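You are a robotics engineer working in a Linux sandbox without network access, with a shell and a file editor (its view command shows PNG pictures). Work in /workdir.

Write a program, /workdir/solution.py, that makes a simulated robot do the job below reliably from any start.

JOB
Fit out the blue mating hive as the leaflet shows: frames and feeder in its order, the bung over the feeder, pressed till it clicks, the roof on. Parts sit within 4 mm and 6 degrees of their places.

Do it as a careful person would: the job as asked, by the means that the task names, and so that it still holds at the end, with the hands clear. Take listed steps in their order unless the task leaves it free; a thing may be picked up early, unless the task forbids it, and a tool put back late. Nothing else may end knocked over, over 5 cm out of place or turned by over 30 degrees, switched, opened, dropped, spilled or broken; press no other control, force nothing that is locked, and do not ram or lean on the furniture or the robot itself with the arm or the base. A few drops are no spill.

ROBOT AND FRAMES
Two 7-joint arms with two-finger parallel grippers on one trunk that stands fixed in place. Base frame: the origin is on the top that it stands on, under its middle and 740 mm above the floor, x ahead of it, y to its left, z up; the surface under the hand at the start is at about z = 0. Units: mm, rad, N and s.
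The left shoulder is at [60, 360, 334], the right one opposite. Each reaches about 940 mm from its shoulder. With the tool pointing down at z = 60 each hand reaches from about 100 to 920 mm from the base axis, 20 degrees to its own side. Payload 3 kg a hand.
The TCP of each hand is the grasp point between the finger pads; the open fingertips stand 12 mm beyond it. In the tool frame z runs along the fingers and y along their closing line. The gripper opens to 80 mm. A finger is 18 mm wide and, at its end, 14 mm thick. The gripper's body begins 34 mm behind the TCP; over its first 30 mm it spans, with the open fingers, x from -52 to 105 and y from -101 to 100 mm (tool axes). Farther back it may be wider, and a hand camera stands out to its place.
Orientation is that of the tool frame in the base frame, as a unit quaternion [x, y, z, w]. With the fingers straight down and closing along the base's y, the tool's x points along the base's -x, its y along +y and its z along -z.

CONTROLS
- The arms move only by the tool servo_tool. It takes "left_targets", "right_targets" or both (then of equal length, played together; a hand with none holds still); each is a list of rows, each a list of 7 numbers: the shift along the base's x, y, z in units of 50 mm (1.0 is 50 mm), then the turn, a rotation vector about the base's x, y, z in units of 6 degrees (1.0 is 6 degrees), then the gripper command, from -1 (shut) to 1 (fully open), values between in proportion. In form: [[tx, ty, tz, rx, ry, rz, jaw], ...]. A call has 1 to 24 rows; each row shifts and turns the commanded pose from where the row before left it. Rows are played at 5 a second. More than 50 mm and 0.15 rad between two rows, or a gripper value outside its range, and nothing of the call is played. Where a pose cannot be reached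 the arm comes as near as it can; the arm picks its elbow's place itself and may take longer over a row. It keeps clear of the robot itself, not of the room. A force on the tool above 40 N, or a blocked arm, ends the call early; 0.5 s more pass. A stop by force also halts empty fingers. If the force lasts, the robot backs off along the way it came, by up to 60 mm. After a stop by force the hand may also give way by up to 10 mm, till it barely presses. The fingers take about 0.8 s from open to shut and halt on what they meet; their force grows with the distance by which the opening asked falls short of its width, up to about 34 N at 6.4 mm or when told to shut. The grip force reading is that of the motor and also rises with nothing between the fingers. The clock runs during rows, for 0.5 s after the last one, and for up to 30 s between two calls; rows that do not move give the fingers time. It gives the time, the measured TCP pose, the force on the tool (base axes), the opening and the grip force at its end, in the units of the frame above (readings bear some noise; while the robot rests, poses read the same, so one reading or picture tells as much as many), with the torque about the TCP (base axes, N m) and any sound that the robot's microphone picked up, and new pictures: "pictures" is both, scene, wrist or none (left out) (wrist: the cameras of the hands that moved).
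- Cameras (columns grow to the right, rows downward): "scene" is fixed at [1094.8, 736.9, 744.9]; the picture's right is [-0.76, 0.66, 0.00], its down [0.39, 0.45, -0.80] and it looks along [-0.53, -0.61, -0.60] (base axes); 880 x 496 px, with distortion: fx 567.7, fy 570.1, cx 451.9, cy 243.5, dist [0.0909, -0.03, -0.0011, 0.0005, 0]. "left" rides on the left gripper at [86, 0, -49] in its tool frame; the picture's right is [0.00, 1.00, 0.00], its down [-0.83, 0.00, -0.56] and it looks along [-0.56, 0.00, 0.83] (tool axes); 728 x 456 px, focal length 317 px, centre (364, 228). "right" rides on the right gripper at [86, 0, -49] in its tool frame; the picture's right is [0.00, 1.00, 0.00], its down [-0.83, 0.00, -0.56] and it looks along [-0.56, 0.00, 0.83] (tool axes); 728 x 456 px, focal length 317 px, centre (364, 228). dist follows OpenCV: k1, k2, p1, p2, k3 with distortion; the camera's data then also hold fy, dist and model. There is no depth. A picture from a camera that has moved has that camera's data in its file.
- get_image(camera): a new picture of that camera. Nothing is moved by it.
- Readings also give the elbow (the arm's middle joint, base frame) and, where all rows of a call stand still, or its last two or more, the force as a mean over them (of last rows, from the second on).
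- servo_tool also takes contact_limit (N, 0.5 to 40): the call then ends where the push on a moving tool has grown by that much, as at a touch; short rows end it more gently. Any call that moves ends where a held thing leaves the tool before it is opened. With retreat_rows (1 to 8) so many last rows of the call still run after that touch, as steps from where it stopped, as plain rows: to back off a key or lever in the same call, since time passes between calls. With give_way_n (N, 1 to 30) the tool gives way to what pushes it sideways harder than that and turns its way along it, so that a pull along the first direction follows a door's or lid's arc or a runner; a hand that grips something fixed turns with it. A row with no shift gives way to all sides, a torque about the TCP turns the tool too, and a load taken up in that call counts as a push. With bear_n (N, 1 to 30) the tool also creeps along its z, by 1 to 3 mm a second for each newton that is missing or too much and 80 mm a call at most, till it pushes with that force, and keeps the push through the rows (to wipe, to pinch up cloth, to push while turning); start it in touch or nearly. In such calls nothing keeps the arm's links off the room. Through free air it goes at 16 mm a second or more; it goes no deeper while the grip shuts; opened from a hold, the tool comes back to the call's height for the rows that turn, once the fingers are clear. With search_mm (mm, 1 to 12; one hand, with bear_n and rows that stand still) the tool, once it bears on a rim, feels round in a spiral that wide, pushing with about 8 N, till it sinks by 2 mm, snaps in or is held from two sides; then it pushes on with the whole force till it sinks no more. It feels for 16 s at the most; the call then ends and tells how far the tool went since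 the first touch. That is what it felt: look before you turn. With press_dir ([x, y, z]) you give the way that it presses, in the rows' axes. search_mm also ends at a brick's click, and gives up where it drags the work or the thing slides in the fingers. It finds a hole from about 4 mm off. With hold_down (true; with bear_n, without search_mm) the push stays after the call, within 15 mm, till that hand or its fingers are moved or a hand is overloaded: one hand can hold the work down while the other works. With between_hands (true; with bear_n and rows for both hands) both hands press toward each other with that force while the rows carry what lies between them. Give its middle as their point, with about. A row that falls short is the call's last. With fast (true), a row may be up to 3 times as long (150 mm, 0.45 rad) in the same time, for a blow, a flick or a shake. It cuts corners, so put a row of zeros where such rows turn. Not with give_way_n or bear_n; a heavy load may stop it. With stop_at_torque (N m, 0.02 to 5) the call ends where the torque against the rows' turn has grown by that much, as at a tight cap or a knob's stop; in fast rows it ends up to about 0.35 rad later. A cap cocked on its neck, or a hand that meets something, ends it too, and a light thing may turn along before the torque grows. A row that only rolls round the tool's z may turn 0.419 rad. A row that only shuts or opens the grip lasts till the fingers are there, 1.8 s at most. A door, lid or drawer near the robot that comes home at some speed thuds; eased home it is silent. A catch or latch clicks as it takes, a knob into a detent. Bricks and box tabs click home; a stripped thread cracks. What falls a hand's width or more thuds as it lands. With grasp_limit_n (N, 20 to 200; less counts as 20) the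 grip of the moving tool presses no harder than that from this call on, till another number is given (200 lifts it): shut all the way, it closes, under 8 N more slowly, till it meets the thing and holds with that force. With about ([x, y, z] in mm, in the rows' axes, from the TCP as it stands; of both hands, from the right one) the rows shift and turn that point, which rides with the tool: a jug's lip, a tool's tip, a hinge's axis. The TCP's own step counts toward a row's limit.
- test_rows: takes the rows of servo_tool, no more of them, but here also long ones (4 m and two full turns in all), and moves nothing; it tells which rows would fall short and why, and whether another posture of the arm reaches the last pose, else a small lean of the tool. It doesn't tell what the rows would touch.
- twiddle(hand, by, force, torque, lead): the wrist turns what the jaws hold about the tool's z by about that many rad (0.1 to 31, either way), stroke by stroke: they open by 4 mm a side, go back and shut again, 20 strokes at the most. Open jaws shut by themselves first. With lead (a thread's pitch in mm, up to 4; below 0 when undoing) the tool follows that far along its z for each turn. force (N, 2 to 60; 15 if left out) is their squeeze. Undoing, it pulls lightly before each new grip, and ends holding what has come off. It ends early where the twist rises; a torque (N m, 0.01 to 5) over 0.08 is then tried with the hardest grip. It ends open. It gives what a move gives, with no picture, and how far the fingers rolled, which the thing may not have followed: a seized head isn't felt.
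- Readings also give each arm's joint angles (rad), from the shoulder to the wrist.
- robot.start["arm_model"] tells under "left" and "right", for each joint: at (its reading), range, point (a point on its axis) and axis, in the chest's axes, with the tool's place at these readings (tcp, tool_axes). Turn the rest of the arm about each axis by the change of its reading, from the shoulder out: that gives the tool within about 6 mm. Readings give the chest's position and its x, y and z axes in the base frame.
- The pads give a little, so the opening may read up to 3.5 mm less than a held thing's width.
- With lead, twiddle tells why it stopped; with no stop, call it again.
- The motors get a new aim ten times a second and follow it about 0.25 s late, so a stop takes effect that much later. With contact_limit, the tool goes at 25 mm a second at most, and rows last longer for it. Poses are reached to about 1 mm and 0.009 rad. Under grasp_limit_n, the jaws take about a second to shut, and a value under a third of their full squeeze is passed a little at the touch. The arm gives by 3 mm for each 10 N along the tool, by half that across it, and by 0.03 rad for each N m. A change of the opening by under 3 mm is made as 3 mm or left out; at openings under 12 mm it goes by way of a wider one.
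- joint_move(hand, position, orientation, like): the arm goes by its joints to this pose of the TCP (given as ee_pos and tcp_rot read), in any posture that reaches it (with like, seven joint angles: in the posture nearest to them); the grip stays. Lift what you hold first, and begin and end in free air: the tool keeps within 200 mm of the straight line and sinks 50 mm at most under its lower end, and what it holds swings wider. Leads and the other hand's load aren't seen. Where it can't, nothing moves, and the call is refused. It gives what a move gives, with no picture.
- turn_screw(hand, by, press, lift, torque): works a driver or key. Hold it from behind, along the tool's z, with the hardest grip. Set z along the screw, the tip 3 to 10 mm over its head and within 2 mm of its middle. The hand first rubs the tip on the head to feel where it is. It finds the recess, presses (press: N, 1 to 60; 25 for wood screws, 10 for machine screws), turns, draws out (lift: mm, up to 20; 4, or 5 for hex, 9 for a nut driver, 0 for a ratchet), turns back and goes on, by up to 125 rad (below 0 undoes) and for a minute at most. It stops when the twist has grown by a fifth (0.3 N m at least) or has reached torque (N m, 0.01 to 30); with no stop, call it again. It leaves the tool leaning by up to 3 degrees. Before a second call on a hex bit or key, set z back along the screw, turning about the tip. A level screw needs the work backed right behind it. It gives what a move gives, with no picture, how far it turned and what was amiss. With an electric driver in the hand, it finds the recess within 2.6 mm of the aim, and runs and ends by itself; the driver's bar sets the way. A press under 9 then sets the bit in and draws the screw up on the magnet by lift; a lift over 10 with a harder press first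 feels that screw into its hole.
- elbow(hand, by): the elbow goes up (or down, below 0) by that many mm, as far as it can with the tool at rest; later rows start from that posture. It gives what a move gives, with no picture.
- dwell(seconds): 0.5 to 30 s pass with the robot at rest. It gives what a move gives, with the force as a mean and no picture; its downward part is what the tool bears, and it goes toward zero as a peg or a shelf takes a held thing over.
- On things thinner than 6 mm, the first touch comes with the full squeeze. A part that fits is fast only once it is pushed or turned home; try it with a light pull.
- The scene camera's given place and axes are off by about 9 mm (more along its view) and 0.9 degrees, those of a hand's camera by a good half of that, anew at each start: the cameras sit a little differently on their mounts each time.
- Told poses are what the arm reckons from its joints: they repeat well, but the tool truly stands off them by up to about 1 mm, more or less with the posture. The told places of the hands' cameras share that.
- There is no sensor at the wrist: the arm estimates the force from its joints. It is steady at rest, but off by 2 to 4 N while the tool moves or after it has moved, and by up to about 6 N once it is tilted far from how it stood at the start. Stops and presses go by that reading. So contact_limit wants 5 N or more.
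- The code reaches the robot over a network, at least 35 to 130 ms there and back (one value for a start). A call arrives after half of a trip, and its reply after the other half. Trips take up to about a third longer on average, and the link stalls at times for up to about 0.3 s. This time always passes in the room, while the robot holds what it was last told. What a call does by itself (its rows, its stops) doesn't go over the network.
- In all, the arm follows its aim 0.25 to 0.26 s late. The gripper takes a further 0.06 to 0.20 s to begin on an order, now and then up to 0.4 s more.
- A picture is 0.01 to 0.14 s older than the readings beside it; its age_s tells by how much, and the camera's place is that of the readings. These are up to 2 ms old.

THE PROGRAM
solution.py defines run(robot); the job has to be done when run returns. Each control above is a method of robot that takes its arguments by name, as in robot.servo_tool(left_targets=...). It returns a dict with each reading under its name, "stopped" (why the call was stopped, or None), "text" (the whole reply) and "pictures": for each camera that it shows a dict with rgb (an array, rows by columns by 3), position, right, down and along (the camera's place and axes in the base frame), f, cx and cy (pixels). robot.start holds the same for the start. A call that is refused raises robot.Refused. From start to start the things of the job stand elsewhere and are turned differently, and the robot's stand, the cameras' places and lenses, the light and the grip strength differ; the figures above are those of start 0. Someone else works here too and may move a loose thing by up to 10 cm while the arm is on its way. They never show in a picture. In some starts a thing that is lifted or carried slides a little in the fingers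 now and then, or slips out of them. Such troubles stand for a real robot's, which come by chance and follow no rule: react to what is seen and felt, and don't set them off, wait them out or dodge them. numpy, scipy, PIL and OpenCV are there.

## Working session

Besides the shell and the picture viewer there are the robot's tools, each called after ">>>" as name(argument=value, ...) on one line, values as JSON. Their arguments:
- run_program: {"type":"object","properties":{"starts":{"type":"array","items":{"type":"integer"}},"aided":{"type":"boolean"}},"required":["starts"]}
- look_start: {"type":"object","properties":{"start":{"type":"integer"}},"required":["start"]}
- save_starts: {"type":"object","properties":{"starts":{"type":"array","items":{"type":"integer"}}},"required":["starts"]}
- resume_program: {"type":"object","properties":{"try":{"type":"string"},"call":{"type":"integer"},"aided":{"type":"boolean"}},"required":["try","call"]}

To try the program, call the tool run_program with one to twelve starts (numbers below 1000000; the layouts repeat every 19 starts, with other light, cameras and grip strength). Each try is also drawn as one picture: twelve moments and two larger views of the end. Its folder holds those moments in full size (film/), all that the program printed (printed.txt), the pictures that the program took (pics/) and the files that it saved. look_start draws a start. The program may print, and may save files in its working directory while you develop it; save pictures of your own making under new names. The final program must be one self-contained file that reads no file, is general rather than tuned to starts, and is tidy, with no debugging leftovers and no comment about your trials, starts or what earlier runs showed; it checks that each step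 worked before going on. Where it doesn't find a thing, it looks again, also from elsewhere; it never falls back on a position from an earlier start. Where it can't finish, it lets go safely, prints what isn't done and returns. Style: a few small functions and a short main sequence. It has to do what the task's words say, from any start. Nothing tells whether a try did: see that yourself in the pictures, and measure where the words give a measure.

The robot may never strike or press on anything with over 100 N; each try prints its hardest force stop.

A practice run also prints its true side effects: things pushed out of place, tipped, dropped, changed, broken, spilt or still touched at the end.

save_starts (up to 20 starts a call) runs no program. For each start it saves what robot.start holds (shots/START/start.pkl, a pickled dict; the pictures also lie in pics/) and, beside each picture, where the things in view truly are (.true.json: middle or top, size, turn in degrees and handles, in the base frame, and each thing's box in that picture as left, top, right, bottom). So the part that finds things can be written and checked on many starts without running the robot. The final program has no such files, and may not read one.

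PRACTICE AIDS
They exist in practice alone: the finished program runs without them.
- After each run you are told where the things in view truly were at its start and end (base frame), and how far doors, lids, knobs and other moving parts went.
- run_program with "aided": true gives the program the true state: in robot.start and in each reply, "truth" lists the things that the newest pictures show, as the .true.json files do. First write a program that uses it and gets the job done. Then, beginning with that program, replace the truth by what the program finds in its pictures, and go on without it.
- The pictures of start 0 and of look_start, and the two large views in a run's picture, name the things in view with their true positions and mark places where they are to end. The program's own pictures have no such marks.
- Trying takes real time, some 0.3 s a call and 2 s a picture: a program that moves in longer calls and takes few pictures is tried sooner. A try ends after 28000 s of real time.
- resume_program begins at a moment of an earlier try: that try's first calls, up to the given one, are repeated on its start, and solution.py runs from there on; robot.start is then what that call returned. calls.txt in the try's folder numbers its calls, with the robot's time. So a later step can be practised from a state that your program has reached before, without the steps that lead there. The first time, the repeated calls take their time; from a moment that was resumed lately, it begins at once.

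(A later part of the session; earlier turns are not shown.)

```bash
cd /workdir && cat src/s5_job.py
```

```text
# ---------------------------------------------------------------- finding things

LOOSE = (5, 5, 2, 1, 1, 5)            # spreads of a pose: of a thing that was roughly seen,
ASKEW = (5, 5, 4, 7, 7, 5)            # of one that may lean on something,
STANDING = (8, 8, .2, .05, .05, 3)    # of the hive on the table,
KNOWN = (2, 2, .6, .12, .12, .8)      # of a thing that was seen from near by,
PLACED = (1.5, 1, 1.5, 1, 1, 3)       # of a part that was let go in its host,
HELD = (1.5, .1, 1, .15, 1, .12)      # and of a part between the fingers, in the tool's axes
NEAR, FAR = (8, 5, 3, 2), (22, 14, 8, 5, 3, 2)
LOOKOUTS = [(x, y, 470) for x in (540, 400) for y in (150, 520, -250)]


class Bench:
    """Both arms and the kit. One arm works at a time; the other waits at its side."""

    def __init__(self, robot):
        self.arms = [Arm(robot, 'left'), Arm(robot, 'right')]
        self.kit = Kit()

    def park(self, arm):
        """Takes a hand aside in a wide arc, on which the upper arm stays upright and clear of the leaflet."""
        if not close(arm.T, arm.home, 30, 30):
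            arm.travel(arm.post(0, 520), self.kit)
            arm.travel(arm.home, self.kit)

    def send(self, arm, goal):
        """Takes an empty hand to a pose; an arm that was parked or is twisted first gets its usual posture."""
        self.park(self.arms[arm is self.arms[0]])
        if close(arm.T, arm.home, 30, 30) or abs(arm.joints[0]) > 1.7:
            arm.travel(arm.post(0, np.clip(norm(goal[:2, 3] - arm.shoulder[:2]), 400, 550)), self.kit)
            arm.untwist()
        arm.travel(goal, self.kit)

    def look_down(self, x, y, distance=380, arm=None):
        """A view of a place on the table from above."""
        arm = arm or self.arms[int(y < -60)]
        poses = [arm.aimed((x, y, 0), distance, yaw, lean) for lean in (30, 15, 0) for yaw in (0, -60 * arm.side)]
        arm.set_opening(80)
        self.send(arm, max(poses, key=lambda T: min(arm.ease(T), 15)))
        return arm.look()


def best(marked):
    return max(marked, key=lambda pair: pair[0], default=(0, None))


def rate(kit, views, thing, T, sigma=LOOSE, reaches=(5, 3, 2)):
    """Fits a thing near the pose T; gives a mark from 0 to 1 and the fitted pose."""
    (shape, lie), blockers = thing.form(T), kit.placed(thing)
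    guess = Guess(shape, T @ inv(lie), sigma)
    fit(views, [guess], blockers, reaches)
    if any(norm(at[:3, 3] - guess.T[:3, 3]) < 20 and other.colour == shape.colour for other, at in blockers):
        return 0, T
    probes = apply(guess.T, top_probes(shape)[0])
    looks = [(1 + tint(view, shape, guess.T, blockers)) / 2
             * min(1, .5 + .6 * view.shows(probes, view.eye, blockers).mean()) for view in views]
    return guess.support * np.mean(looks), guess.T @ lie


def candidates(kit, view, thing):
    """Poses at which a thing that stands on its mat may be in this view."""
    if thing in kit.frames[:-1]:
        return [kit.frames[-1].T @ pose(40 * k) for k in range(-5, 6)]
    heights = [thing.floor + error for error in ((0, -12, 12) if view.slack[0] > 1 else (0,))]
    found = [T for z in heights for T in search(view, thing.shape, z, view.area, thing.turn, 5)]
    if thing is kit.stand:
        for T in search(view, BUNG, kit.bung.floor, view.area, 1, 3):
            found += search(view, STAND, 0, T[:2, 3:] + (-60, 60), 360, 2)
    if thing in (kit.stand, kit.crown):
        found += [T @ pose(yaw=180) for T in found]
    if thing is kit.bung:
        found.append(kit.stand.T @ pose(-50, 0, thing.floor))
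    return found


def spot(kit, views, thing):
    return best(rate(kit, [view], thing, T) for view in views for T in candidates(kit, view, thing))


def look_again(bench, T):
    """A view of a place from one side."""
    x, y, z = T[:3, 3]
    return bench.look_down(x, y + 110 * np.sign(y - 200), 360)


def find(bench, thing, views):
    """Finds a thing in the given views or from other places; a doubtful match gets a closer look."""
    for views in chain([views], ([bench.look_down(*place)] for place in LOOKOUTS)):
        mark, T = spot(bench.kit, views, thing)
        if .45 < mark < .74:
            again, other = spot(bench.kit, [look_again(bench, T)], thing)
            mark, T = (mark + again) / 2 + .12 if again and close(T, other, 6, 360) else again, other
        if mark > .66:
            return thing.put(T)
    raise Setback(f'the {thing.name} is not to be seen')


def sightings(kit, view, part, place):
    """The best matches for a part that may lie in any way, on the table or on things, about a place."""
    area = np.reshape(place[:2], (2, 1)) + (-200, 200)
    found = [part.T, part.flat(), *(part.outside(seat, 0) for seat in part.seats())]
    found += search(view, part.shape, part.floor, area, part.turn, 4)
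    for (shape, lie), ground in product(part.forms(), (5, 60, 158)):
        turn = part.turn if shape is part.shape else 360
        found += [T @ lie for T in search(view, shape, ground - shape.corners[:, 2].min(), area, turn, 3)]
    if part is kit.crown:
        found += [T @ pose(yaw=180) for T in found]
    matches = sorted((rate(kit, [view], part, T) for T in found), key=lambda match: -match[0])
    of_each_form = {part.form(T)[0]: (mark, T) for mark, T in matches[:2:-1]}
    return [*matches[:3], *of_each_form.values()]


def triangulate(kit, views, part, starts):
    """Fits a part in views from two sides, which tell how high it lies and how it leans."""
    mark, T = best(rate(kit, views, part, T, LOOSE, reaches) for T in starts for reaches in (NEAR, FAR))
    mark, middle = mark + .04, part.shape.middle
    starts = [*starts, T @ pose(*middle, pitch=180) @ pose(*-middle)]
    for _ in range(2):
        pivot = pose(*apply(T, middle))
        tipped = [pivot @ pose(pitch=pitch, roll=roll) @ inv(pivot) @ T
                  for pitch, roll in ((0, 0), (18, 0), (-18, 0), (0, 18), (0, -18))]
        mark, T = best([(mark, T), *(rate(kit, views, part, T, ASKEW, (12, *NEAR)) for T in [*tipped, *starts])])
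        starts = []
    return mark, T


def track_down(bench, part):
    """Finds a part that was moved or has fallen: where it was last known to be, else all over the table."""
    for place, enough in zip([part.T[:2, 3], *LOOKOUTS], chain([.65], repeat(.73))):
        first = bench.look_down(*place)
        matches = sightings(bench.kit, first, part, place)
        mark, T = matches[0]
        if mark > .4:
            second = look_again(bench, T)
            matches += sightings(bench.kit, second, part, T[:2, 3])
            mark, T = triangulate(bench.kit, [first, second], part, [T for _, T in matches])
        if mark > enough:
            part.astray = False
            return part.put(unspun(T) if part.turn == 1 else T)
    raise Setback(f'the {part.name} is not to be seen')


def measure(kit, view, thing, starts, sigma=LOOSE):
    """Fits a thing that is expected near one of these poses; gives the share of its edges found and the pose."""
    fits, shifts = [], [(0, 0, NEAR), (0, 0, FAR), (7, 0, NEAR), (-7, 0, NEAR), (0, 7, NEAR), (0, -7, NEAR)]
    for (x, y, reaches), T in product(shifts, starts):
        guess = Guess(thing.shape, pose(x, y) @ T, sigma, pose(*T[:3, 3]))
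        fit([view], [guess], kit.placed(thing), reaches)
        fits.append((guess.support + guess.clarity, guess))
        if guess.support > .85 and len(fits) > len(starts):
            break
    guess = best(fits)[1]
    return guess.support, guess.T


def refresh(bench, thing, arm=None):
    """Measures a thing that lies flat anew."""
    view = bench.look_down(*thing.T[:2, 3], 420, arm)
    support, T = measure(bench.kit, view, thing, [thing.flat()], STANDING)
    if support > .65:
        thing.put(T)
    else:
        find(bench, thing, [view])


def calibrate(bench, arm, overview):
    """Measures how the camera truly sits on the hand, from views of the hive from several sides."""
    hive, views = bench.kit.hive, [overview]
    middle = apply(hive.T, [0, 0, 100])
    for turn, wish in ((90, 0), (0, 25), (-90, -5)):
        poses = [arm.aimed(middle, 320, arm.easy_yaw(middle) + turn * arm.side, lean)
                 for lean in sorted(range(-25, 45, 5), key=lambda lean: abs(lean - wish))]
        bench.send(arm, max(poses, key=lambda T: min(arm.ease(T), 25)))
        views.append(arm.look())

    def trial(offset, turn):
        mount = arm.mount @ pose(z=offset[2])
        for view in views:
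            view.eye = view.tool @ mount
        guess = Guess(hive.shape, pose(*hive.T[:2, 3] + offset[:2], hive.floor, heading(hive.T) + turn), STANDING)
        mount = mount @ fit(views, [guess], reaches=(16, 10, 6, 4, 3, 2))
        return 2 * guess.found - guess.sought, (guess, mount)

    spread = np.diag([9, 9, 14])
    for offsets in ([(0, 0, 0)], [*spread, *-spread], [*spread, *-spread]):
        guess, arm.mount = best(trial(offset, turn) for offset in offsets for turn in (0, 180))[1]
        hive.put(guess.T)
        if guess.support > .85:
            break
    if guess.support < .7:
        raise Setback(f'the {arm.name} camera could not be calibrated')
    overview.eye = overview.tool @ arm.mount
    arm.slack = overview.slack = (.5, .15)


def survey(bench):
    """Calibrates both cameras and finds all things."""
    kit, views = bench.kit, []
    for arm, y in zip(bench.arms[::-1], (-230, 340)):
        arm.travel(arm.aimed((510, y, 0), 540, 0, 30), kit)
        views.append(arm.look())
    find(bench, kit.hive, views)
    for arm, view in zip(bench.arms[::-1], views):
        calibrate(bench, arm, view)
    for thing in (kit.stand, kit.frames[-1], *kit.parts):
        if thing.local is None:
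            find(bench, thing, views)
    x, y, _ = apply(kit.slide.T, SLIDE.middle)
    kit.mat = np.array([np.clip(x, 595, 615), y])
    for frame in kit.frames:
        kit.things.append(Thing('rack', RACK_BAY, 0, 180))
        kit.things[-1].put(frame.T)


# ---------------------------------------------------------------- taking and putting

def room_about(kit, part, points):
    """How far points keep from other things. Over a fallen part the hand leans far, so it also shuns the leaflet."""
    return min(kit.room(points, part), 30 if part.upright() else (points @ (1, 0, .33)).min() - 340)


def hand_room(kit, part, handle, T):
    """How much room the hand has at this pose; the fingers need less than its body."""
    body, tips = apply(T, HAND.points), apply(T, finger_points(handle.opening))
    return min(room_about(kit, part, body), kit.room(tips, part) + 8, body[:, 2].min() - 10, tilt(T) - 115)


def canted(angle):
    """A sideways tilt of the tool about its pads."""
    return pose(z=8) @ pose(roll=angle) @ pose(z=-8)


def levelled(T):
    """The tool turned so that it closes along a level line; a part that leans sideways follows the fingers."""
    return T @ canted(tool_angles(T)[2])


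def plan(bench, part, handles, goals):
    """The best way to take a part to one of the goals, each a list of poses: (arm, handle, hold, cant), its index."""
    kit, choices = bench.kit, []
    handles = [handle for handle in handles if (handle.fallen or part.shape) is part.form(part.T)[0]]
    for handle, (dislike, hold) in ((handle, hold) for handle in handles for hold in handle.holds()):
        starts = {cant: levelled(part.T @ hold) @ canted(cant) for cant in handle.cants}
        rooms = {cant: hand_room(kit, part, handle, T) for cant, T in starts.items()}
        cant = max(rooms, key=lambda cant: min(rooms[cant], 7) - abs(cant) / 20)
        start = starts[cant]
        for k, goal in enumerate(goals if rooms[cant] > (0 if handle.fallen else 3) else []):
            room = min(rooms[cant], *(hand_room(kit, part, handle, T @ hold) for T in goal))
            way = step_between(part.T, goal[0])
            for arm in bench.arms if room > -4 else []:
                poses = start, raised(start, 60), *(T @ hold for T in goal)
                ease = min(min(arm.ease(T), 2 * room_about(kit, part, arm.wrist(T)) - 12) for T in poses)
                mark = 2 * min(room, 14) + min(ease, 30) - dislike - (norm(way[:2]) + norm(way[3:])) / 30
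                if ease > 0:
                    choices.append((mark + 5 * (arm.side > 0), ((arm, handle, hold, canted(cant)), k)))
    return best(choices)[1]


def confirm(bench, arm, part):
    """Measures a part from close by; tells whether it is about where it was expected."""
    view, expected = arm.look(), part.T
    starts = [expected, part.flat()] if part.upright() else [expected]
    support, T = measure(bench.kit, view, part, starts)
    if support < .7:
        support, T = best([(support + .05, T), measure(bench.kit, view, part, starts, ASKEW)])
    if support < .6:
        track_down(bench, part)
        return False
    part.put(T @ pose(yaw=heading(inv(T) @ expected)) if part.turn == 1 else T)
    return close(expected, part.T, 12, 8)


def reach_down(arm, grasp):
    """Lowers the open fingers; tells whether they got there. Fingertips near the ground may land on a mat's edge."""
    arm.move(raised(grasp, 35))
    return arm.feel(grasp, 5) < (11 if 0 < arm.handle.tips[2] < 3 else 3)


def take(bench, part, arm, handle, hold, cant):
    """Takes a part and lifts it; tells False where it has been moved."""
    arm.handle, arm.clicked = handle, False
    arm.set_opening(handle.opening)
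    bench.send(arm, raised(levelled(part.T @ hold) @ cant, 60))
    if not confirm(bench, arm, part):
        return False
    grasp = levelled(part.T @ hold) @ cant
    handle.misses += 1
    if not any(reach_down(arm, grasp @ pose(y=aside)) for aside in (0, 1.5, -1.5)):
        arm.move(raised(arm.T, 50))
        raise Setback(f'something is in the way of the {part.name}')
    arm.fingers(0)
    if abs(arm.opening - handle.width + .5) > 2.5:
        let_go(arm)
        raise Setback(f'the fingers missed the {part.name}')
    if part.home is None or handle.fallen or part.T[2, 3] < part.floor + 25:
        part.home = part.T
    arm.load, handle.misses = part, 0
    part.put(arm.T @ centred(inv(arm.T @ inv(cant)) @ part.T, hold), arm)
    arm.follow([raised(arm.T, 5), *arm.line(raised(arm.T, 10), raised(levelled(arm.T), 24), 15, 6)])
    return True


def centred(grip, hold):
    """The part's pose in the tool's axes once the fingers have shut and squared it."""
    x, _, z, _, pitch, _ = step_between(np.eye(4), grip @ hold)
    return pose(x, 0, z, pitch=pitch) @ inv(hold)


def release(arm):
    if arm.load:
        arm.load.put(arm.load.T)
        arm.load = None
    arm.fingers(arm.handle.opening)


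def let_go(arm):
    """Opens the fingers and lifts the hand off the part."""
    release(arm)
    arm.move(raised(arm.T, 60) @ pose(z=-10))


def set_down(bench, arm, part, goal):
    """Stands the held part at a pose, or on what it meets there. The hive is turned far out, clear of the leaflet."""
    via = [pose(470 - T[0, 3]) @ T @ inv(part.local) for T in (part.T, goal) if part is bench.kit.hive]
    for aside in (0, 5, -5):    # a frame may land on a rail of its rack
        target = goal @ pose(y=aside) @ inv(part.local)
        arm.travel(raised(target, 25 + part.droop - min(0, part.shape.corners[:, 2].min())), bench.kit, *via)
        above = arm.feel(raised(target, -1), 2.5, 7)
        if above < 60:
            break
    if part.droop and above > 6:    # it hangs nose down, and lies flat as it is drawn backward
        arm.feel(pose(*goal[:3, 1] * -above) @ target, 2, 15)
    let_go(arm)


def shift(bench, part, *choices):
    """Lays a part at one of the poses in the first of these lists that has one within reach."""
    for _ in range(3):
        plans = ((plan(bench, part, part.handles, [[T] for T in goals]), goals) for goals in choices)
        (grip, k), goals = next((found for found in plans if found[0]), ((None, None), None))
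        if not grip:
            break
        if take(bench, part, *grip):
            return set_down(bench, grip[0], part, goals[k])
    raise NoRoom(f'the {part.name} cannot be taken')


def free_places(kit, part, turn, yaws):
    """Poses for a part that is turned like this: on the slide's mat or, while that is taken, on the crown board."""
    spots = [(*kit.mat + (0, aside), 10) for aside in (0, 45, 90)]
    if part is not kit.slide and kit.slide.parent is None:
        spots = apply(kit.crown.T, [(-85, 0, 8), (75, 0, 8)])
    poses = (pose(*spot, yaw) @ part.shape.lying(turn) for spot, yaw in product(spots, yaws))
    return [T for T in poses if kit.room(apply(raised(T, 8), part.shape.points), part) > 5]


def stand_up(bench, part):
    """Turns a fallen part upright, or from its back on its side. Where room is short, it is only brought out."""
    lie = part.form(part.T)[1]
    turn = (90 if tilt(lie) > 120 else 0) - tilt(lie)
    turned = (free_places(bench.kit, part, pose(pitch=turn + rest) @ lie, range(0, 360, 30)) for rest in (0, 15))
    moved = (free_places(bench.kit, part, lie, yaws) for yaws in ((0, -45, -90), range(45, 226, 45)))
    shift(bench, part, *turned, *moved)
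    track_down(bench, part)


# ---------------------------------------------------------------- fitting

NUDGES = [(0, 0, 0), *(sign * np.array(nudge) for nudge in ((.5, .8, 1), (0, 2.5, 2), (-1, 1.2, .5), (0, 5, 0))
                       for sign in (1, -1))]


def line_up(kit, arm, part):
    """Measures the held part and its host in one picture; tells whether the host is where it was."""
    view, trials = arm.look(), []
    for sunk, looser in ((0, 1), (3, 1.5), (6, 1.5), (0, 4)):
        held = Guess(part.shape, raised(part.T, -sunk), np.multiply(HELD, looser), arm.T)
        host = Guess(part.host.shape, part.host.flat(), np.multiply(KNOWN, (looser, looser, 1, 1, 1, looser)))
        fit([view], [held, host], kit.placed(part, part.host), FAR if looser > 2 else (12, *NEAR))
        trials.append((held.support + host.support - looser / 25, (held, host)))
        if min(held.support, host.support) > .78:
            break
    held, host = best(trials)[1]
    if held.support < .53:
        arm.move(raised(arm.T, 40))
        raise Setback(f'the {part.name} has shifted in the fingers')
    part.put(held.T, arm)
    if host.support > .55:
        part.host.put(host.T, part.host.parent)
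    return host.support > .55 or host.sought < 30


def enter_corner_first(arm, part, seat):
    """Lowers one corner of a snug board into its host, draws it into the host's corner and levels it."""
    corner = pose(*part.shape.corners.max(0)[:2])
    steps = (-3, 13, 2, 4), (-3, 3, 2, 4), (2.5, 3, 2, 4), (2.5, 3, 0, 4), (2.5, 3, 0, 0), (1, -1, 0, 0)
    poses = [part.outside(seat, height) @ corner @ pose(aside, aside, 0, 0, pitch, -roll) @ inv(part.local @ corner)
             for aside, height, pitch, roll in steps]
    arm.move(poses[0])
    arm.play([T for A, B in pairwise(poses) for T in [*arm.line(A, B, 2.5, 1), B]], contact_limit=14)


def enter_straight(arm, part, seat, nudge):
    """Moves the part in along its way, aside by the nudge; a peg that meets the rim feels round for its hole."""
    def target(distance):
        aside = part.host.T[:3, :3] @ (nudge * (1 - np.abs(part.way)))
        return pose(*aside) @ part.outside(seat, distance) @ inv(part.local)

    arm.move(target(part.stops[1] - 3))
    arm.feel(target(max(part.depth - 8, part.short, 1)), 1.8, 8)
    if part.peg and part.distance(seat) > part.depth - 3:
        arm.play([arm.T] * 3, bear_n=8, search_mm=3, press_dir=[0, 0, -1])
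        return
    for force in (9, 12):
        if part.short + 1.5 < part.distance(seat) < part.depth - 3:
            arm.feel(target(part.short - .5), 4 if part.depth > 30 else 1.5, force)


def insert(kit, arm, part, seat):
    """Brings the held part to its seat; where it is blocked, it backs off and lines up anew."""
    far, near = part.stops
    arm.travel(part.outside(seat, far) @ inv(part.local), kit)
    for nudge in NUDGES if line_up(kit, arm, part) else []:
        arm.move(part.outside(seat, near) @ inv(part.local), 20)
        line_up(kit, arm, part)
        if part is kit.crown:
            enter_corner_first(arm, part, seat)
        else:
            enter_straight(arm, part, seat, nudge)
        if arm.clicked or part.distance(seat) < part.short + (2.5 if part.short else 4.5):
            return
    arm.move(part.outside(seat, far) @ inv(part.local), 20)
    raise Setback(f'the {part.name} does not find its seat')


def press(arm, bung, seat):
    """Presses the held bung down and lets go of it; tells whether it clicked."""
    arm.play([arm.T] * 8, bear_n=30, press_dir=[0, 0, -1])
    for step in (1, 2):
        if not arm.clicked:
            arm.play(arm.line(arm.T, raised(arm.T, -16), step))
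    with suppress(Setback):    # after a press the hand ends lower than it aims
        let_go(arm)
    if arm.clicked:
        bung.put(bung.outside(seat, 0), bung.host)
    return arm.clicked


def push_home(bench, part, arm=None):
    """Pushes the end of a part's handle with the shut fingertips."""
    touch = raised(tool(0, part.shape.corners[:, 1].min() - 12, 2.5, 90, part.handles[0].leans[0]), 15)
    start = part.outside(part.seat, part.distance(part.seat) + 8) @ touch
    if arm:
        release(arm)
        arm.move(start)
    else:
        arm = max(bench.arms, key=lambda arm: arm.ease(start))
        bench.send(arm, start)
    arm.fingers(0)
    arm.feel(part.outside(part.seat, -1) @ touch, 2, 12)
    arm.move(pose(*part.host.T[:3, :3] @ part.way * 10) @ arm.T)
    arm.move(raised(arm.T, 60))
    return seated(bench.kit, arm, part, part.seat)


def seated(kit, arm, part, seat):
    """Looks whether the part sits in its seat, and notes where it is."""
    view, guesses = arm.look(), []
    for distance in (0, 5, 10):
        own, host = Guess(part.shape, part.outside(seat, distance), PLACED), Guess(part.host.shape, part.host.T, KNOWN)
        fit([view], [own, host], kit.placed(part, part.host))
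        guesses.append((own.support - distance / 150, (own, host)))
    own, host = best(guesses)[1]
    part.put(own.T)
    if own.support < .55:
        raise Setback(f'the {part.name} is not seen in its place')
    if host.support > .55:
        part.host.put(host.T, part.host.parent)
    return part.settle(3 if host.support > .55 else 8)


def lay_block_aside(bench):
    block, crown = bench.kit.block, bench.kit.crown
    if crown.shape.gap(crown.T, block.T[None, :3, 3]) > 10:
        refresh(bench, crown)
        shift(bench, block, free_places(bench.kit, block, block.form(block.T)[1], [90]))


def front_room(kit, T):
    """How much room the slide and the hand that fits the block have before the hive at this pose."""
    block = kit.block
    needed = np.vstack([LANE, apply(block.seat @ pose(y=-block.short) @ block.hold(), HAND.points)])
    return kit.room(apply(T, needed), kit.hive, block, kit.slide)


def turn_hive(bench):
    """Stands the hive on the freest bare place near by, its front outward; a slide that lies too near goes first."""
    kit = bench.kit
    hive, slide, y = kit.hive, kit.slide, kit.hive.T[1, 3]
    at_slide = np.vstack([SLIDE.points, apply(next(slide.handles[1].holds())[1], HAND.points)])
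    if apply(slide.T, at_slide)[:, 0].min() < 490:
        with suppress(NoRoom):
            shift(bench, slide, free_places(kit, slide, pose(), (45, 90)))
    views = [bench.look_down(450, y + side, 450) for side in (-150, 120)]
    covered = covered_table(views, kit.placed(), ((270, 540), (y - 290, y + 290)))
    hands = np.vstack([apply(slide.T, at_slide), *(apply(f.T @ f.hold(), finger_points(80)) for f in kit.frames)])

    def free(T):
        room = min(front_room(kit, T) + 8, 3 * hive.shape.gap(T, covered), hive.shape.gap(T, hands),
                   kit.room(apply(T, hive.shape.corners), hive))
        return room - norm(T[:2, 3] - (400, y)) / 100

    places = (pose(x, y + dy, 0, 90) for x in range(360, 421, 5) for dy in range(-120, 121, 4))
    shift(bench, hive, [max(places, key=free)])
    refresh(bench, hive)


def clear_front(bench):
    """Makes room for the slide: the block on the crown board, the hive's front turned outward."""
    kit = bench.kit
    with suppress(NoRoom):
        lay_block_aside(bench)
    if abs(wrap(heading(kit.hive.T) - 90)) > 20 or front_room(kit, kit.hive.T) < -4:
        turn_hive(bench)
    if BLOCK.gap(kit.block.T, apply(kit.hive.T, LANE)) < 5:
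        lay_block_aside(bench)


def plan_fitting(bench, part):
    goals = [[part.outside(seat, d) for d in (part.stops[0], part.short)] for seat in part.seats()]
    return plan(bench, part, part.handles[:1], goals)


def make_ready(bench, part):
    """Lays a part on the slide's mat, turned so that it can be taken with the hold that fits it in."""
    now, places = part.T, []
    for T in free_places(bench.kit, part, pose(), range(0, 181, 15)):
        part.put(T)
        if plan_fitting(bench, part):
            places.append(T)
    part.put(now)
    shift(bench, part, places)


def install(bench, part):
    """Takes a part to its seat and tells whether it sits there; False also where it was only made ready."""
    kit = bench.kit
    if part is not kit.bung and part.settle():
        return True
    if not part.upright():
        return stand_up(bench, part)
    if part.short:
        distance = part.distance(part.seat)
        if distance < part.depth - 3 and close(part.T, part.outside(part.seat, distance), 5, 8):
            return push_home(bench, part)
    if part is kit.slide:
        clear_front(bench)
    choice = plan_fitting(bench, part)
    if not choice and part.short:
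        return make_ready(bench, part)
    if not choice:
        raise NoRoom(f'the {part.name} cannot be taken')
    grip, k = choice
    arm, seat = grip[0], part.seats()[k]
    if part is kit.roof:
        refresh(bench, kit.hive, arm)
    if not take(bench, part, *grip):
        return False
    insert(kit, arm, part, seat)
    if part.short:
        return push_home(bench, part, arm)
    if part is kit.bung:
        return press(arm, part, seat)
    let_go(arm)
    return seated(kit, arm, part, seat)


def put_back(bench):
    """Stands what the hands hold where it was taken from or, failing that, on what lies beneath it."""
    for arm in bench.arms:
        if arm.load:
            with suppress(Setback):
                set_down(bench, arm, arm.load, arm.load.home)
        if arm.load:
            arm.feel(raised(arm.T, 15 - arm.T[2, 3]), 4, 7)
            let_go(arm)


def attempt(bench, part):
    """Installs a part; after a setback it looks for the hive and the part again and starts anew."""
    kit, troubles = bench.kit, Counter()
    for _ in range(10):
        try:
            if part.astray:
                put_back(bench)
                refresh(bench, kit.hive)
                for stray in filter(lambda other: other.astray, kit.parts[::-1]):
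                    track_down(bench, stray)
            if install(bench, part):
                return
        except Setback as trouble:
            troubles[str(trouble)] += 1
            if troubles[str(trouble)] > 3:
                raise
            print(f'Trying again, as {trouble}.')
            part.astray = True
    raise Setback(f'the {part.name} would not go into its place')


def run(robot):
    bench = Bench(robot)
    to_do = list(bench.kit.parts)
    try:
        survey(bench)
        while to_do:
            attempt(bench, to_do[0])
            to_do.pop(0)
    except (Setback, robot.Refused) as trouble:
        print(f'Stopped, as {trouble}. Not fitted:', ', '.join(part.name for part in to_do))
    with suppress(Setback, robot.Refused):
        put_back(bench)
        for arm in bench.arms:
            bench.park(arm)
```

```bash
cd /workdir && cat src/s1_geom.py src/s4_arm.py
```

```text
"""Fits out the mating hive: floor slide, entrance block, frames, crown board, queen cage, bung, roof.

Things are found by fitting models of their edges to the hand cameras' pictures. A held part is lined
up with its place in one picture that shows both. Poses are 4 x 4 matrices; units are mm and degrees.
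"""
from bisect import bisect
from collections import Counter
from contextlib import suppress
from dataclasses import dataclass, field, replace
from functools import cache
from itertools import chain, pairwise, product, repeat

import cv2
import numpy as np
from scipy.spatial import ConvexHull
from scipy.spatial.transform import Rotation

inv = np.linalg.inv
norm = np.linalg.norm


class Setback(Exception):
    """A step did not work."""


class NoRoom(Setback):
    """The hands have no way to take a part or to put it down."""


# ---------------------------------------------------------------- poses

def pose(x=0., y=0., z=0., yaw=0., pitch=0., roll=0.):
    T = np.eye(4)
    T[:3, :3] = Rotation.from_euler('ZYX', [yaw, pitch, roll], degrees=True).as_matrix()
    T[:3, 3] = x, y, z
    return T


def twist(step):
    """The pose for a shift and a rotation vector."""
    T = np.eye(4)
    T[:3, :3] = cv2.Rodrigues(np.radians(step[3:]))[0]
    T[:3, 3] = step[:3]
    return T


def step_between(A, B):
    """The shift and the rotation vector, in the base's axes, that lead from pose A to pose B."""
    turn = Rotation.from_matrix(B[:3, :3] @ A[:3, :3].T)
    return np.r_[B[:3, 3] - A[:3, 3], turn.as_rotvec(degrees=True)]


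def close(A, B, distance, angle):
    step = step_between(A, B)
    return norm(step[:3]) <= distance and norm(step[3:]) <= angle


def apply(T, points):
    return np.asarray(points, float) @ T[:3, :3].T + T[:3, 3]


def heading(T):
    return np.degrees(np.arctan2(T[1, 0], T[0, 0]))


def tilt(T):
    return np.degrees(np.arccos(np.clip(T[2, 2], -1, 1)))


def wrap(angle):
    return (angle + 180) % 360 - 180


def raised(T, height):
    return pose(z=height) @ T


def unspun(T):
    """The pose of a round thing, spun about its axis till its y is level."""
    return pose(*T[:3, 3], np.degrees(np.arctan2(T[1, 2], T[0, 2])), tilt(T))


DOWN = pose(pitch=180)


def tool(x, y, z, yaw=0., lean=0., roll=0.):
    """A tool pose. At yaw 0 the camera is on the robot's side; a lean above 0 lifts the camera."""
    return pose(x, y, z, yaw, lean, roll) @ DOWN


def tool_angles(T):
    return Rotation.from_matrix((T @ DOWN)[:3, :3]).as_euler('ZYX', degrees=True)


# ---------------------------------------------------------------- shapes

XY, XZ, YZ = (0, 1, 2), (0, 2, 1), (1, 2, 0)


def prism(outline, low, high, axes=XY):
    corners = np.zeros((2, len(outline), 3))
    corners[:, :, axes[:2]] = outline
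    corners[:, :, axes[2]] = [[low], [high]]
    return corners


def rectangle(x0, x1, y0, y1):
    return [(x0, y0), (x1, y0), (x1, y1), (x0, y1)]


def circle(x, radius):
    return [(x + radius * np.cos(a), radius * np.sin(a)) for a in np.arange(24) * np.pi / 12]


def tongue(half, length, cut_x, cut_y):
    """Outline of a plate whose leading corners are cut off."""
    right = [(half, 0), (half, length - cut_y), (half - cut_x, length)]
    return right + [(-x, y) for x, y in right[::-1]]


def box(x0, x1, y0, y1, z0, z1):
    return prism(rectangle(x0, x1, y0, y1), z0, z1)


def cone(low, high, low_radius, high_radius):
    return np.array([prism(circle(0, r), z, z)[0] for z, r in ((low, low_radius), (high, high_radius))])


def loop(outline, level, axes=XY):
    ring = prism(outline, level, level, axes)[0]
    return list(zip(ring, np.roll(ring, -1, 0)))


class Shape:
    """Convex solids, whose edges count where they form the outline, and lines that count on a face.

    Cores are solids that have no edges to look for but the given rims. Bulk only takes room and hides things.
    """

    def __init__(self, solids, lines=(), colour=None, spacing=4., cores=(), rims=(), bulk=()):
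        self.solids, self.lines, self.colour, self.outlined = solids, lines, colour, len(solids) + len(cores)
        bodies = [s.reshape(-1, 3) for s in [*solids, *cores, *bulk]]
        self.corners = np.concatenate(bodies)
        self.middle = (self.corners.min(0) + self.corners.max(0)) / 2
        self.radius = norm(self.corners[:, :2], axis=1).max()
        self.planes = [np.unique(ConvexHull(b).equations.round(6), axis=0) for b in bodies]
        edges = [(a, b, True) for a, b in lines] + [(a, b, False) for a, b in rims]
        for low, high in solids:
            for starts, ends in ((low, np.roll(low, -1, 0)), (high, np.roll(high, -1, 0)), (low, high)):
                edges += [(a, b, False) for a, b in zip(starts, ends)]
        samples = []
        for a, b, marked in edges:
            a, way = np.array(a, float), np.subtract(b, a)
            count = max(1, int(norm(way) / spacing))
            samples += [(a + way * (k + .5) / count, way / norm(way), marked) for k in range(count)]
        self.points, self.tangents, self.marked = map(np.array, zip(*samples))

    def entry(self, T, eye, targets, bodies=None):
        """How far along each ray from eye (0) to its target (1) the shape begins; inf for a miss."""
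        back = inv(T)
        eye = apply(back, eye)
        rays = apply(back, targets) - eye
        first = np.full(len(rays), np.inf)
        for planes in self.planes[:bodies]:
            slope = planes[:, :3] @ rays.T + 1e-12
            cross = -(planes[:, :3] @ eye + planes[:, 3])[:, None] / slope
            enter = np.where(slope < 0, cross, 0).max(0)
            leave = np.where(slope > 0, cross, np.inf).min(0)
            first = np.minimum(first, np.where(enter < leave, enter, np.inf))
        return first

    def tops(self, points):
        """The height of the shape over these points; -inf beside it."""
        return 1e6 * (1 - self.entry(np.eye(4), [0, 0, 1e6], points * [1, 1, 0]))

    def gap(self, T, points):
        """The least distance, up to 30, of the points from the shape and from the room beneath it."""
        corners = apply(T, self.corners)
        (x0, y0, _), (x1, y1, z1), (x, y, z) = corners.min(0) - 30, corners.max(0) + 30, points.T
        near = points[(x > x0) & (x < x1) & (y > y0) & (y < y1) & (z < z1)]
        if not len(near):
            return 30
        local = (near - T[:3, 3]) @ T[:3, :3]
        sides = [p[p[:, :3] @ T[2, :3] > -.5] for p in self.planes]
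        return min((p[:, :3] @ local.T + p[:, 3:]).max(0).min(initial=30) for p in sides)

    def lying(self, turn):
        """Its pose when it is turned like this and rests on the plane z = 0, its middle over the origin."""
        corners = apply(turn, self.corners)
        x, y, _ = (corners.min(0) + corners.max(0)) / 2
        return pose(-x, -y, -corners[:, 2].min()) @ turn


# ---------------------------------------------------------------- moving

POSTURE = [0, 0, 0, 2.2, 0, 1, 0]    # joint angles with the elbow up


class Arm:
    """One arm with its camera. All moves start from T, the pose that it last read."""

    def __init__(self, robot, name):
        self.robot, self.name, self.side = robot, name, 1 if name == 'left' else -1
        self.shoulder = np.array([60, 360 * self.side, 334])
        self.home = self.post(30, 480)
        self.jaw, self.load, self.handle, self.clicked = 1., None, None, False
        self.read(robot.start)
        picture = robot.start['pictures'][name]
        eye = pose(*picture['position'])
        eye[:3, :3] = Rotation.from_matrix(np.transpose([picture[k] for k in ('right', 'down', 'along')])).as_matrix()
        self.mount, self.slack = inv(self.T) @ eye, (8, .6)

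    def read(self, reply):
        self.opening, self.joints = reply[f'{self.name}_gripper_width'], reply[f'{self.name}_joint angles']
        self.clicked |= any(sound in str(reply.get('heard')) for sound in ('snap', 'click'))
        self.T = pose(*reply[f'{self.name}_ee_pos'])
        self.T[:3, :3] = Rotation.from_quat(reply[f'{self.name}_tcp_rot']).as_matrix()

    def look(self):
        picture = self.robot.get_image(camera=self.name)['pictures'][self.name]
        return View(picture, self.T, self.mount, self.opening, self.slack)

    def bearing(self, point):
        return np.degrees(np.arctan2(point[1] - self.shoulder[1], point[0] - self.shoulder[0]))

    def easy_yaw(self, point):
        """The yaw that puts the last joint in the middle of its range."""
        return self.bearing(point) - 45 * self.side

    def ease(self, T):
        """How far a pose lies within the arm's reach (mm) and the wrist's range (degrees)."""
        x, y, z = apply(inv(T), self.shoulder)
        span = np.hypot(np.hypot(x, y) - 88, z + 207)
        return min(708 - span, span - 185, 160 - abs(wrap(tool_angles(T)[0] - self.easy_yaw(T[:3, 3]))))

    def wrist(self, T):
        """Points on the wrist, which stands out from the tool's axis toward the shoulder."""
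        x, y, _ = apply(inv(T), self.shoulder)
        return apply(T @ pose(z=-207, yaw=np.degrees(np.arctan2(y, x))), WRIST.points)

    def post(self, outward, distance):
        """A pose high above all things, at an angle and a distance from the shoulder."""
        return pose(*self.shoulder[:2], 0, outward * self.side) @ tool(distance, 0, 450, -45 * self.side)

    def aimed(self, target, distance, yaw, lean):
        """The pose from which the camera looks at a point."""
        T = tool(0, 0, 0, yaw, lean)
        T[:3, 3] = target - apply(T @ self.mount, [0, 0, distance])
        return T

    def line(self, start, goal, step, turn=8.):
        """Poses from start to goal; large turns go the way that the wrist can follow."""
        first, last = tool_angles(start), tool_angles(goal)
        change = wrap(last[0] - first[0])
        if abs(change) > 15:
            now = self.bearing(self.T[:3, 3]) + self.side * np.degrees(self.joints[6])
            easy = self.easy_yaw(goal[:3, 3])
            change = easy + wrap(last[0] - easy) - now - wrap(first[0] - now)
        begin = np.r_[start[:3, 3], first]
        way = np.r_[goal[:3, 3] - start[:3, 3], change, last[1:] - first[1:]]
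        count = int(max(norm(way[:3]) / step, abs(way[3:]).sum() / turn)) + 1
        return [tool(*(begin + way * k / count)) for k in range(1, count + 1)]

    def play(self, poses, **options):
        """Goes through the poses; tells whether nothing stopped it."""
        rows = [[*(step_between(A, B) / np.repeat((50, 6), 3)).tolist(), self.jaw]
                for A, B in zip([self.T, *poses], poses)]
        for k in range(0, len(rows), 24):
            reply = self.robot.servo_tool(**{f'{self.name}_targets': rows[k:k + 24]}, **options)
            self.read(reply)
            if self.load and self.opening < self.handle.width - 4:
                part, self.load = self.load, None
                part.put(part.T)
                part.astray = True
                raise Setback(f'the {part.name} slipped out')
            if reply['stopped']:
                return False
        return True

    def follow(self, poses, **options):
        if not self.play([*poses, poses[-1]], **options) or not close(self.T, poses[-1], 15, 5):
            raise Setback(f'the {self.name} arm was held up')

    def move(self, goal, step=30):
        self.follow(self.line(self.T, goal, step))

    def feel(self, goal, step, force=9):
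        """Moves in short steps till the goal or a touch; tells how far it is from the goal."""
        self.play(self.line(self.T, goal, step), contact_limit=force)
        return norm(goal[:3, 3] - self.T[:3, 3])

    def untwist(self):
        """Brings the joints into their usual posture; the tool ends where it is."""
        with suppress(self.robot.Refused):
            self.read(self.robot.joint_move(hand=self.name, position=self.T[:3, 3].tolist(), like=POSTURE,
                                            orientation=Rotation.from_matrix(self.T[:3, :3]).as_quat().tolist()))

    def set_opening(self, opening):
        self.jaw = opening / 40 - 1

    def fingers(self, opening):
        self.set_opening(opening)
        if not self.play([self.T]):    # a stop by force halts them
            self.play([self.T])

    def travel(self, goal, kit, *via):
        """Goes up, across at the least height that clears all things, and down."""
        part = self.load
        load = [apply(part.local @ pose(z=-z), np.r_[part.shape.points, part.shape.corners])
                for z in (0, .7 * part.droop)] if part else []
        points = np.vstack([HAND.points, finger_points(self.opening), *load])

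        def route(step, turn):
            return [self.T, *(T for leg in pairwise([self.T, *via, goal]) for T in self.line(*leg, step, turn))]

        def over(poses, height):
            return [raised(T, max(0, height - T[2, 3])) for T in poses]

        def clear(height):
            swept = np.vstack([np.r_[apply(T, points), self.wrist(T)] for T in over(sweep, height)])
            return swept[:, 2].min() > 22 and kit.room(swept, part) > 16

        sweep, (step, turn) = route(18, 6), (45, 8) if part else (60, 14)
        across = over(route(step, turn), bisect(range(500), False, key=clear))
        self.follow([*self.line(self.T, across[0], step), *across, across[-1], *self.line(across[-1], goal, 35)],
                    fast=not part)


def finger_points(opening):
    return np.vstack([apply(pose(yaw=turn) @ pose(y=opening / 2), FINGERTIP.points) for turn in (0, 180)])
```

```bash
cd /workdir && cat src/s3_see.py; cat dev/ed.py; cat dev/build.py
```

```text
# ---------------------------------------------------------------- seeing

# The ranges of log(red / green), log(blue / green) and log(green).
COLOURS = {'blue': [(-.7, .08), (-.22, .7), (2, 6)], 'white': [(-.04, .2), (-.32, .05), (4.9, 6)],
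           'red': [(.72, 2), (-.5, 0), (2, 6)], 'orange': [(.56, 1.5), (-2, -.55), (3, 6)],
           'yellow': [(0, .28), (-1.6, -.55), (4.6, 6)], 'green': [(-1.5, -.25), (-1.6, -.35), (2, 6)],
           'brown': [(.28, .65), (-.54, -.05), (2, 4.5)], 'wood': [(.28, .62), (-1, -.48), (3.5, 6)],
           'metal': [(-.1, .27), (-.44, .1), (2, 6)]}


def likeness(rgb, colour):
    """0 to 1 for each pixel: how well it suits the named colour."""
    r, g, b = np.moveaxis(np.log(rgb + 6), -1, 0)
    fits = [np.clip(1 + np.minimum(value - low, high - value) / fade, 0, 1)
            for value, (low, high), fade in zip((r - g, b - g, g), COLOURS[colour], (.08, .12, .3))]
    return fits[0] * fits[1] * fits[2]


class View:
    """One picture of a hand camera, with the poses of the tool and of the camera (eye)."""

    def __init__(self, picture, tool_pose, mount, opening, slack=(.5, .15)):
        self.rgb, self.slack = picture['rgb'].astype(np.float32), slack
        self.focus, self.centre = picture['f'], np.array([picture['cx'], picture['cy']]) - .5
        self.tool, self.eye = tool_pose, tool_pose @ mount
        self.area = (180, 760), (self.eye[1, 3] - 560, self.eye[1, 3] + 560)
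        self.fingers = [(FINGER, tool_pose @ pose(yaw=turn) @ pose(y=opening / 2)) for turn in (0, 180)]

    def project(self, points, eye):
        local = apply(inv(eye), points)
        return local[..., :2] / np.maximum(local[..., 2:], 1) * self.focus + self.centre

    def inside(self, pixels):
        return ((pixels > 4) & (pixels < np.array(self.rgb.shape[1::-1]) - 5)).all(-1)

    def sample(self, pixels):
        pixels = pixels.astype(np.float32)
        return cv2.remap(self.rgb, pixels[..., 0], pixels[..., 1], cv2.INTER_LINEAR, None, cv2.BORDER_REPLICATE)

    def shows(self, points, eye, blockers):
        """Which of the points are in the picture and hidden by nothing."""
        shown = self.inside(self.project(points, eye)) & ((points - eye[:3, 3]) @ eye[:3, 2] > 20)
        limit = 1 - .8 / norm(points - eye[:3, 3], axis=1)
        for shape, T in [*blockers, *self.fingers]:
            shown[shown] = shape.entry(T, eye[:3, 3], points[shown]) > limit[shown]
        return shown


def visible_edges(view, eye, shape, T, blockers):
    """The shape's edge points that this view should show: index, pixel, outward normal, on the outline."""
    points = apply(T, shape.points)
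    index = np.flatnonzero(view.shows(points, eye, [(shape, T), *blockers]))
    points = points[index]
    pixels = view.project(points, eye)
    along = view.project(points + shape.tangents[index] @ T[:3, :3].T, eye) - pixels
    grain = norm(points - eye[:3, 3], axis=1) / view.focus
    normals = along @ [[0, 1], [-1, 0]] / (norm(along, axis=1, keepdims=True) + 1e-9)
    aside = normals @ eye[:3, :2].T * .7 * grain[:, None]
    before, behind = [np.isfinite(shape.entry(T, eye[:3, 3], points + s * aside, shape.outlined)) for s in (1, -1)]
    normals[before] *= -1
    outline = before != behind
    use = np.where(shape.marked[index], before & behind, outline) & (norm(along, axis=1) * grain > .25)
    return index[use], pixels[use], normals[use], outline[use]


def match_edges(view, eye, shape, T, blockers, reach):
    """Pairs model edge points with picture edges up to reach pixels off: index, pixel, normal, score.

    Also counts the points that were looked for.
    """
    index, pixels, normals, outline = visible_edges(view, eye, shape, T, blockers)
    if not len(index):
        return index, pixels, normals, np.zeros(0), 0
    offsets = np.arange(-2 * reach - 8, 2 * reach + 9) / 2
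    across = pixels[:, None] + offsets[:, None] * normals[:, None]
    along = (normals @ [[0, 1], [-1, 0]])[:, None]
    profile = sum(view.sample(across + s * along) for s in (-1.5, 0, 1.5)) / 3
    change = norm(profile[:, 4:] - profile[:, :-4], axis=2)
    before, step, after = change[:, 3:-5], change[:, 4:-4], change[:, 5:-3]
    contrast = step / (norm(profile[:, 6:-6], axis=2) + 60)
    suits = likeness(profile, shape.colour)
    border = np.where(outline[:, None], suits[:, 1:-11] * (1 - suits[:, 11:-1]), 0)
    score = np.sqrt(contrast) * (.25 + border) * np.exp(-(offsets[6:-6] / reach) ** 2)
    score *= (step >= before) & (step > after) & (contrast > .035)
    pick = np.arange(len(index)), score.argmax(1)
    bend = np.minimum(before[pick] - 2 * step[pick] + after[pick], -1e-6)
    shift = offsets[6:-6][pick[1]] + .25 * (before[pick] - after[pick]) / bend
    found = score[pick] > 0
    return index[found], (pixels + shift[:, None] * normals)[found], normals[found], score[pick][found], len(index)


def solve(residuals, sigma, start, softness):
    """Robust least squares for parameters that have a zero-mean prior of the given spread."""
    x = start.copy()
    r = residuals(x)
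    J = np.array([(residuals(x + 1e-3 * e) - r) / 1e-3 for e in np.eye(len(x))]).T
    for _ in range(5):
        weighted = J.T / (1 + (r / softness) ** 2) ** 2 / (2 * softness) ** 2
        x -= np.linalg.solve(weighted @ J + np.diag(sigma ** -2.), weighted @ r + x / sigma ** 2)
        r = residuals(x)
    return x


@dataclass
class Guess:
    """A shape near the pose T, uncertain by sigma along and about the axes of a pivot."""
    shape: Shape
    T: np.ndarray
    sigma: tuple
    pivot: np.ndarray = None
    found: int = 0
    sought: int = 0
    score: float = 0

    def moved(self, step):
        pivot = self.T if self.pivot is None else self.pivot
        return pivot @ twist(step) @ inv(pivot) @ self.T

    @property
    def support(self):
        """The share of its edges that were found."""
        return self.found / (self.sought + 5)

    @property
    def clarity(self):
        """How plainly its edges show, by their contrast and colour."""
        return self.score / (self.sought + 5)


def fit(views, guesses, blockers=(), reaches=(8, 5, 3, 2)):
    """Moves the guesses onto the pictures' edges; returns how the camera moved within its slack."""
    spreads = [np.repeat(views[0].slack, 3)] + [np.repeat((.3, .06), 3) / (1 if len(views) > 1 else 100)] * len(views)
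    sigma = np.concatenate(spreads + [g.sigma for g in guesses])
    x = np.zeros(len(sigma))

    def unpack(x):
        shared, *steps = x.reshape(-1, 6)
        return ([v.eye @ twist(shared) @ twist(s) for v, s in zip(views, steps)],
                [g.moved(s) for g, s in zip(guesses, steps[len(views):])])

    def errors(x):
        eyes, poses = unpack(x)
        return [((views[i].project(apply(poses[j], guesses[j].shape.points[index]), eyes[i]) - pixels) * normals).sum(1)
                for (i, j), (index, pixels, normals, *_) in matches.items()]

    for reach in reaches:
        eyes, poses = unpack(x)
        placed = [(g.shape, T) for g, T in zip(guesses, poses)]
        matches = {(i, j): match_edges(views[i], eyes[i], *placed[j], [*placed[:j], *placed[j + 1:], *blockers], reach)
                   for i, j in product(range(len(views)), range(len(guesses)))}
        x = solve(lambda x: np.concatenate(errors(x)), sigma, x, reach / 2.5)
    for ((_, j), (*_, scores, sought)), error in zip(matches.items(), errors(x)):
        guesses[j].found += (abs(error) < 1).sum()
        guesses[j].score += scores[abs(error) < 1].sum()
        guesses[j].sought += sought
    for guess, T in zip(guesses, unpack(x)[1]):
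        guess.T = T
    return twist(x[:6])


@cache
def top_probes(shape):
    """Points on the shape's upper edges with their directions, and points on its upper faces."""
    on_top = (abs(shape.tops(shape.points * .998) - shape.points[:, 2]) < 1) | shape.marked
    edges = np.flatnonzero(on_top & (shape.points[:, 2] > shape.tops(shape.points * 1.002) - 1)
                           & (abs(shape.tangents[:, 2]) < .5))
    edges = edges[::max(1, len(edges) // 70)]
    faces = np.random.default_rng(0).uniform(shape.corners.min(0), shape.corners.max(0), (600, 3))
    faces[:, 2] = shape.tops(faces)
    faces = faces[np.isfinite(faces[:, 2])][:40]
    return shape.points[edges], np.arctan2(shape.tangents[edges, 1], shape.tangents[edges, 0]), faces


def rectified(view, xs, ys, z, colour):
    """Maps of a level plane: how well each cell suits an edge in 12 directions, and the colour."""
    pixels = view.project(np.stack(np.broadcast_arrays(xs[:, None], ys, z), -1), view.eye)
    flat = view.sample(pixels)
    dx, dy = np.gradient(np.log(flat + 25), axis=(0, 1))
    xx, xy, yy = [(a * b).sum(2) for a, b in ((dx, dx), (dx, dy), (dy, dy))]
    shown = view.inside(pixels)
    even, odd = [cv2.blur(m * shown / (xx + yy + .02), (2, 2)) for m in (yy - xx, -2 * xy)]
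    maps = [even * np.cos(a) + odd * np.sin(a) for a in np.arange(12) * np.pi / 6]
    return np.float32(maps + [likeness(flat, colour) * shown])


def search(view, shape, z, area, turn, count):
    """The likeliest poses of an upright shape at height z in an area; it repeats after the given turn."""
    cell = 1.6 + shape.radius / 80
    pad = int(shape.radius / cell) + 2
    xs, ys = [np.arange(low - pad * cell, high + pad * cell, cell) for low, high in area]
    edges, directions, faces = top_probes(shape)
    probes = np.vstack([edges, faces])
    levels, layers = np.unique(((probes[:, 2] - probes[:, 2].max()) / 6).round(), return_inverse=True)
    maps = [rectified(view, xs, ys, z + probes[layers == k, 2].mean(), shape.colour) for k in range(len(levels))]
    rows, columns = len(xs) - 2 * pad, len(ys) - 2 * pad
    best, best_yaw = np.zeros((2, rows, columns), np.float32)
    for yaw in np.arange(0, turn, np.degrees(1.6 * cell / shape.radius)):
        cells = (apply(pose(yaw=yaw), probes)[:, :2] / cell).round().astype(int) + pad
        kinds = np.r_[((np.degrees(directions) + yaw) / 15).round().astype(int) % 12, [12] * len(faces)]
        sums = np.zeros((2, rows, columns), np.float32)
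        for layer, kind, (i, j) in zip(layers, kinds, cells):
            sums[kind // 12] += maps[layer][kind, i:i + rows, j:j + columns]
        score = sums[0] * abs(sums[0]) * (sums[1] + 10)
        best_yaw[score > best] = yaw
        best = np.maximum(best, score)
    peaks = np.argwhere((best == cv2.dilate(best, np.ones((7, 7)))) & (best > .25 * best.max()))
    peaks = peaks[np.argsort(-best[tuple(peaks.T)])[:count]]
    return [pose(xs[i + pad], ys[j + pad], z, best_yaw[i, j]) for i, j in peaks]


def tint(view, shape, T, blockers):
    """How well the upper faces of a shape at T have its colour, as far as they are seen."""
    points = apply(T, top_probes(shape)[2])
    points = points[view.shows(points, view.eye, [(shape, T), *blockers])]
    if not len(points):
        return 0.
    return likeness(view.sample(view.project(points, view.eye)[None]), shape.colour).mean()


def covered_table(views, blockers, area):
    """The points of the table in an area that no view shows as bare wood, as far as they are seen."""
    cells = np.mgrid[slice(*area[0], 3), slice(*area[1], 3), :1][..., 0].transpose(1, 2, 0).astype(float)
    seen, bare = np.zeros((2, *cells.shape[:2]), bool)
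    for view in views:
        shown = view.shows(cells.reshape(-1, 3), view.eye, blockers).reshape(seen.shape)
        red, _, blue = np.moveaxis(np.log(view.sample(view.project(cells, view.eye)) + 6), -1, 0)
        seen |= shown
        bare |= shown & (red - blue > .7 * np.percentile((red - blue)[shown], 75)) if shown.any() else False
    return cells[cv2.morphologyEx(np.uint8(seen & ~bare), cv2.MORPH_OPEN, np.ones((5, 5))) > 0]
class Ed:
    def __init__(s,p): s.p='/workdir/'+p; s.s=open(s.p).read()
    def rep(s,a,b):
        assert s.s.count(a)==1,(s.s.count(a),a); s.s=s.s.replace(a,b); return s.save()
    def between(s,a,b,new):
        i=s.s.index(a); j=s.s.index(b,i) if b else len(s.s); s.s=s.s[:i]+new+s.s[j:]; return s.save()
    def save(s): open(s.p,'w').write(s.s); return s
G,P,S,A,J=[Ed('src/'+f) for f in ('s1_geom.py','s2_parts.py','s3_see.py','s4_arm.py','s5_job.py')]
# python3 dev/build.py [final | only=<layout>:<i,j,..>;... | state=<file>]
import sys,glob,base64,pickle
src=''.join(open(f).read() for f in sorted(glob.glob('/workdir/src/s[1-9]*.py')))
if 'final' not in sys.argv:
    cfg=''
    for a in sys.argv[1:]:
        k,v=a.split('=',1)
        if k=='only':
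            for item in v.split(';'):
                l,ids=item.split(':'); key=0 if l=='*' else round(pickle.load(open(f'/workdir/shots/{l}/start.pkl','rb'))['left_ee_pos'][1])
                cfg+=f"DEV['ONLY'][{key}]={[int(i) for i in ids.split(',') if i]}\n"
        if k=='drop': cfg+=f"DEV['DROP']=[{v}]\n"
        if k in('cycles','rows'): cfg+=f"DEV['{k.upper()}']={v}\n"
        if k=='seed': cfg+=f"DEV['SEED']={v}\n"
        if k=='repeat': cfg+=f"DEV['REPEAT'],DEV['ERR']={v}\n"
        if k=='state': cfg+=f"DEV['STATE']={base64.b64encode(open(v,'rb').read())!r}\n"
    src+=open('/workdir/dev/hook.py').read().replace('#DEVCONFIG\n',cfg)
open('/workdir/solution.py','w').write(src); compile(src,'s','exec'); print(len(src.splitlines()),'lines')
```

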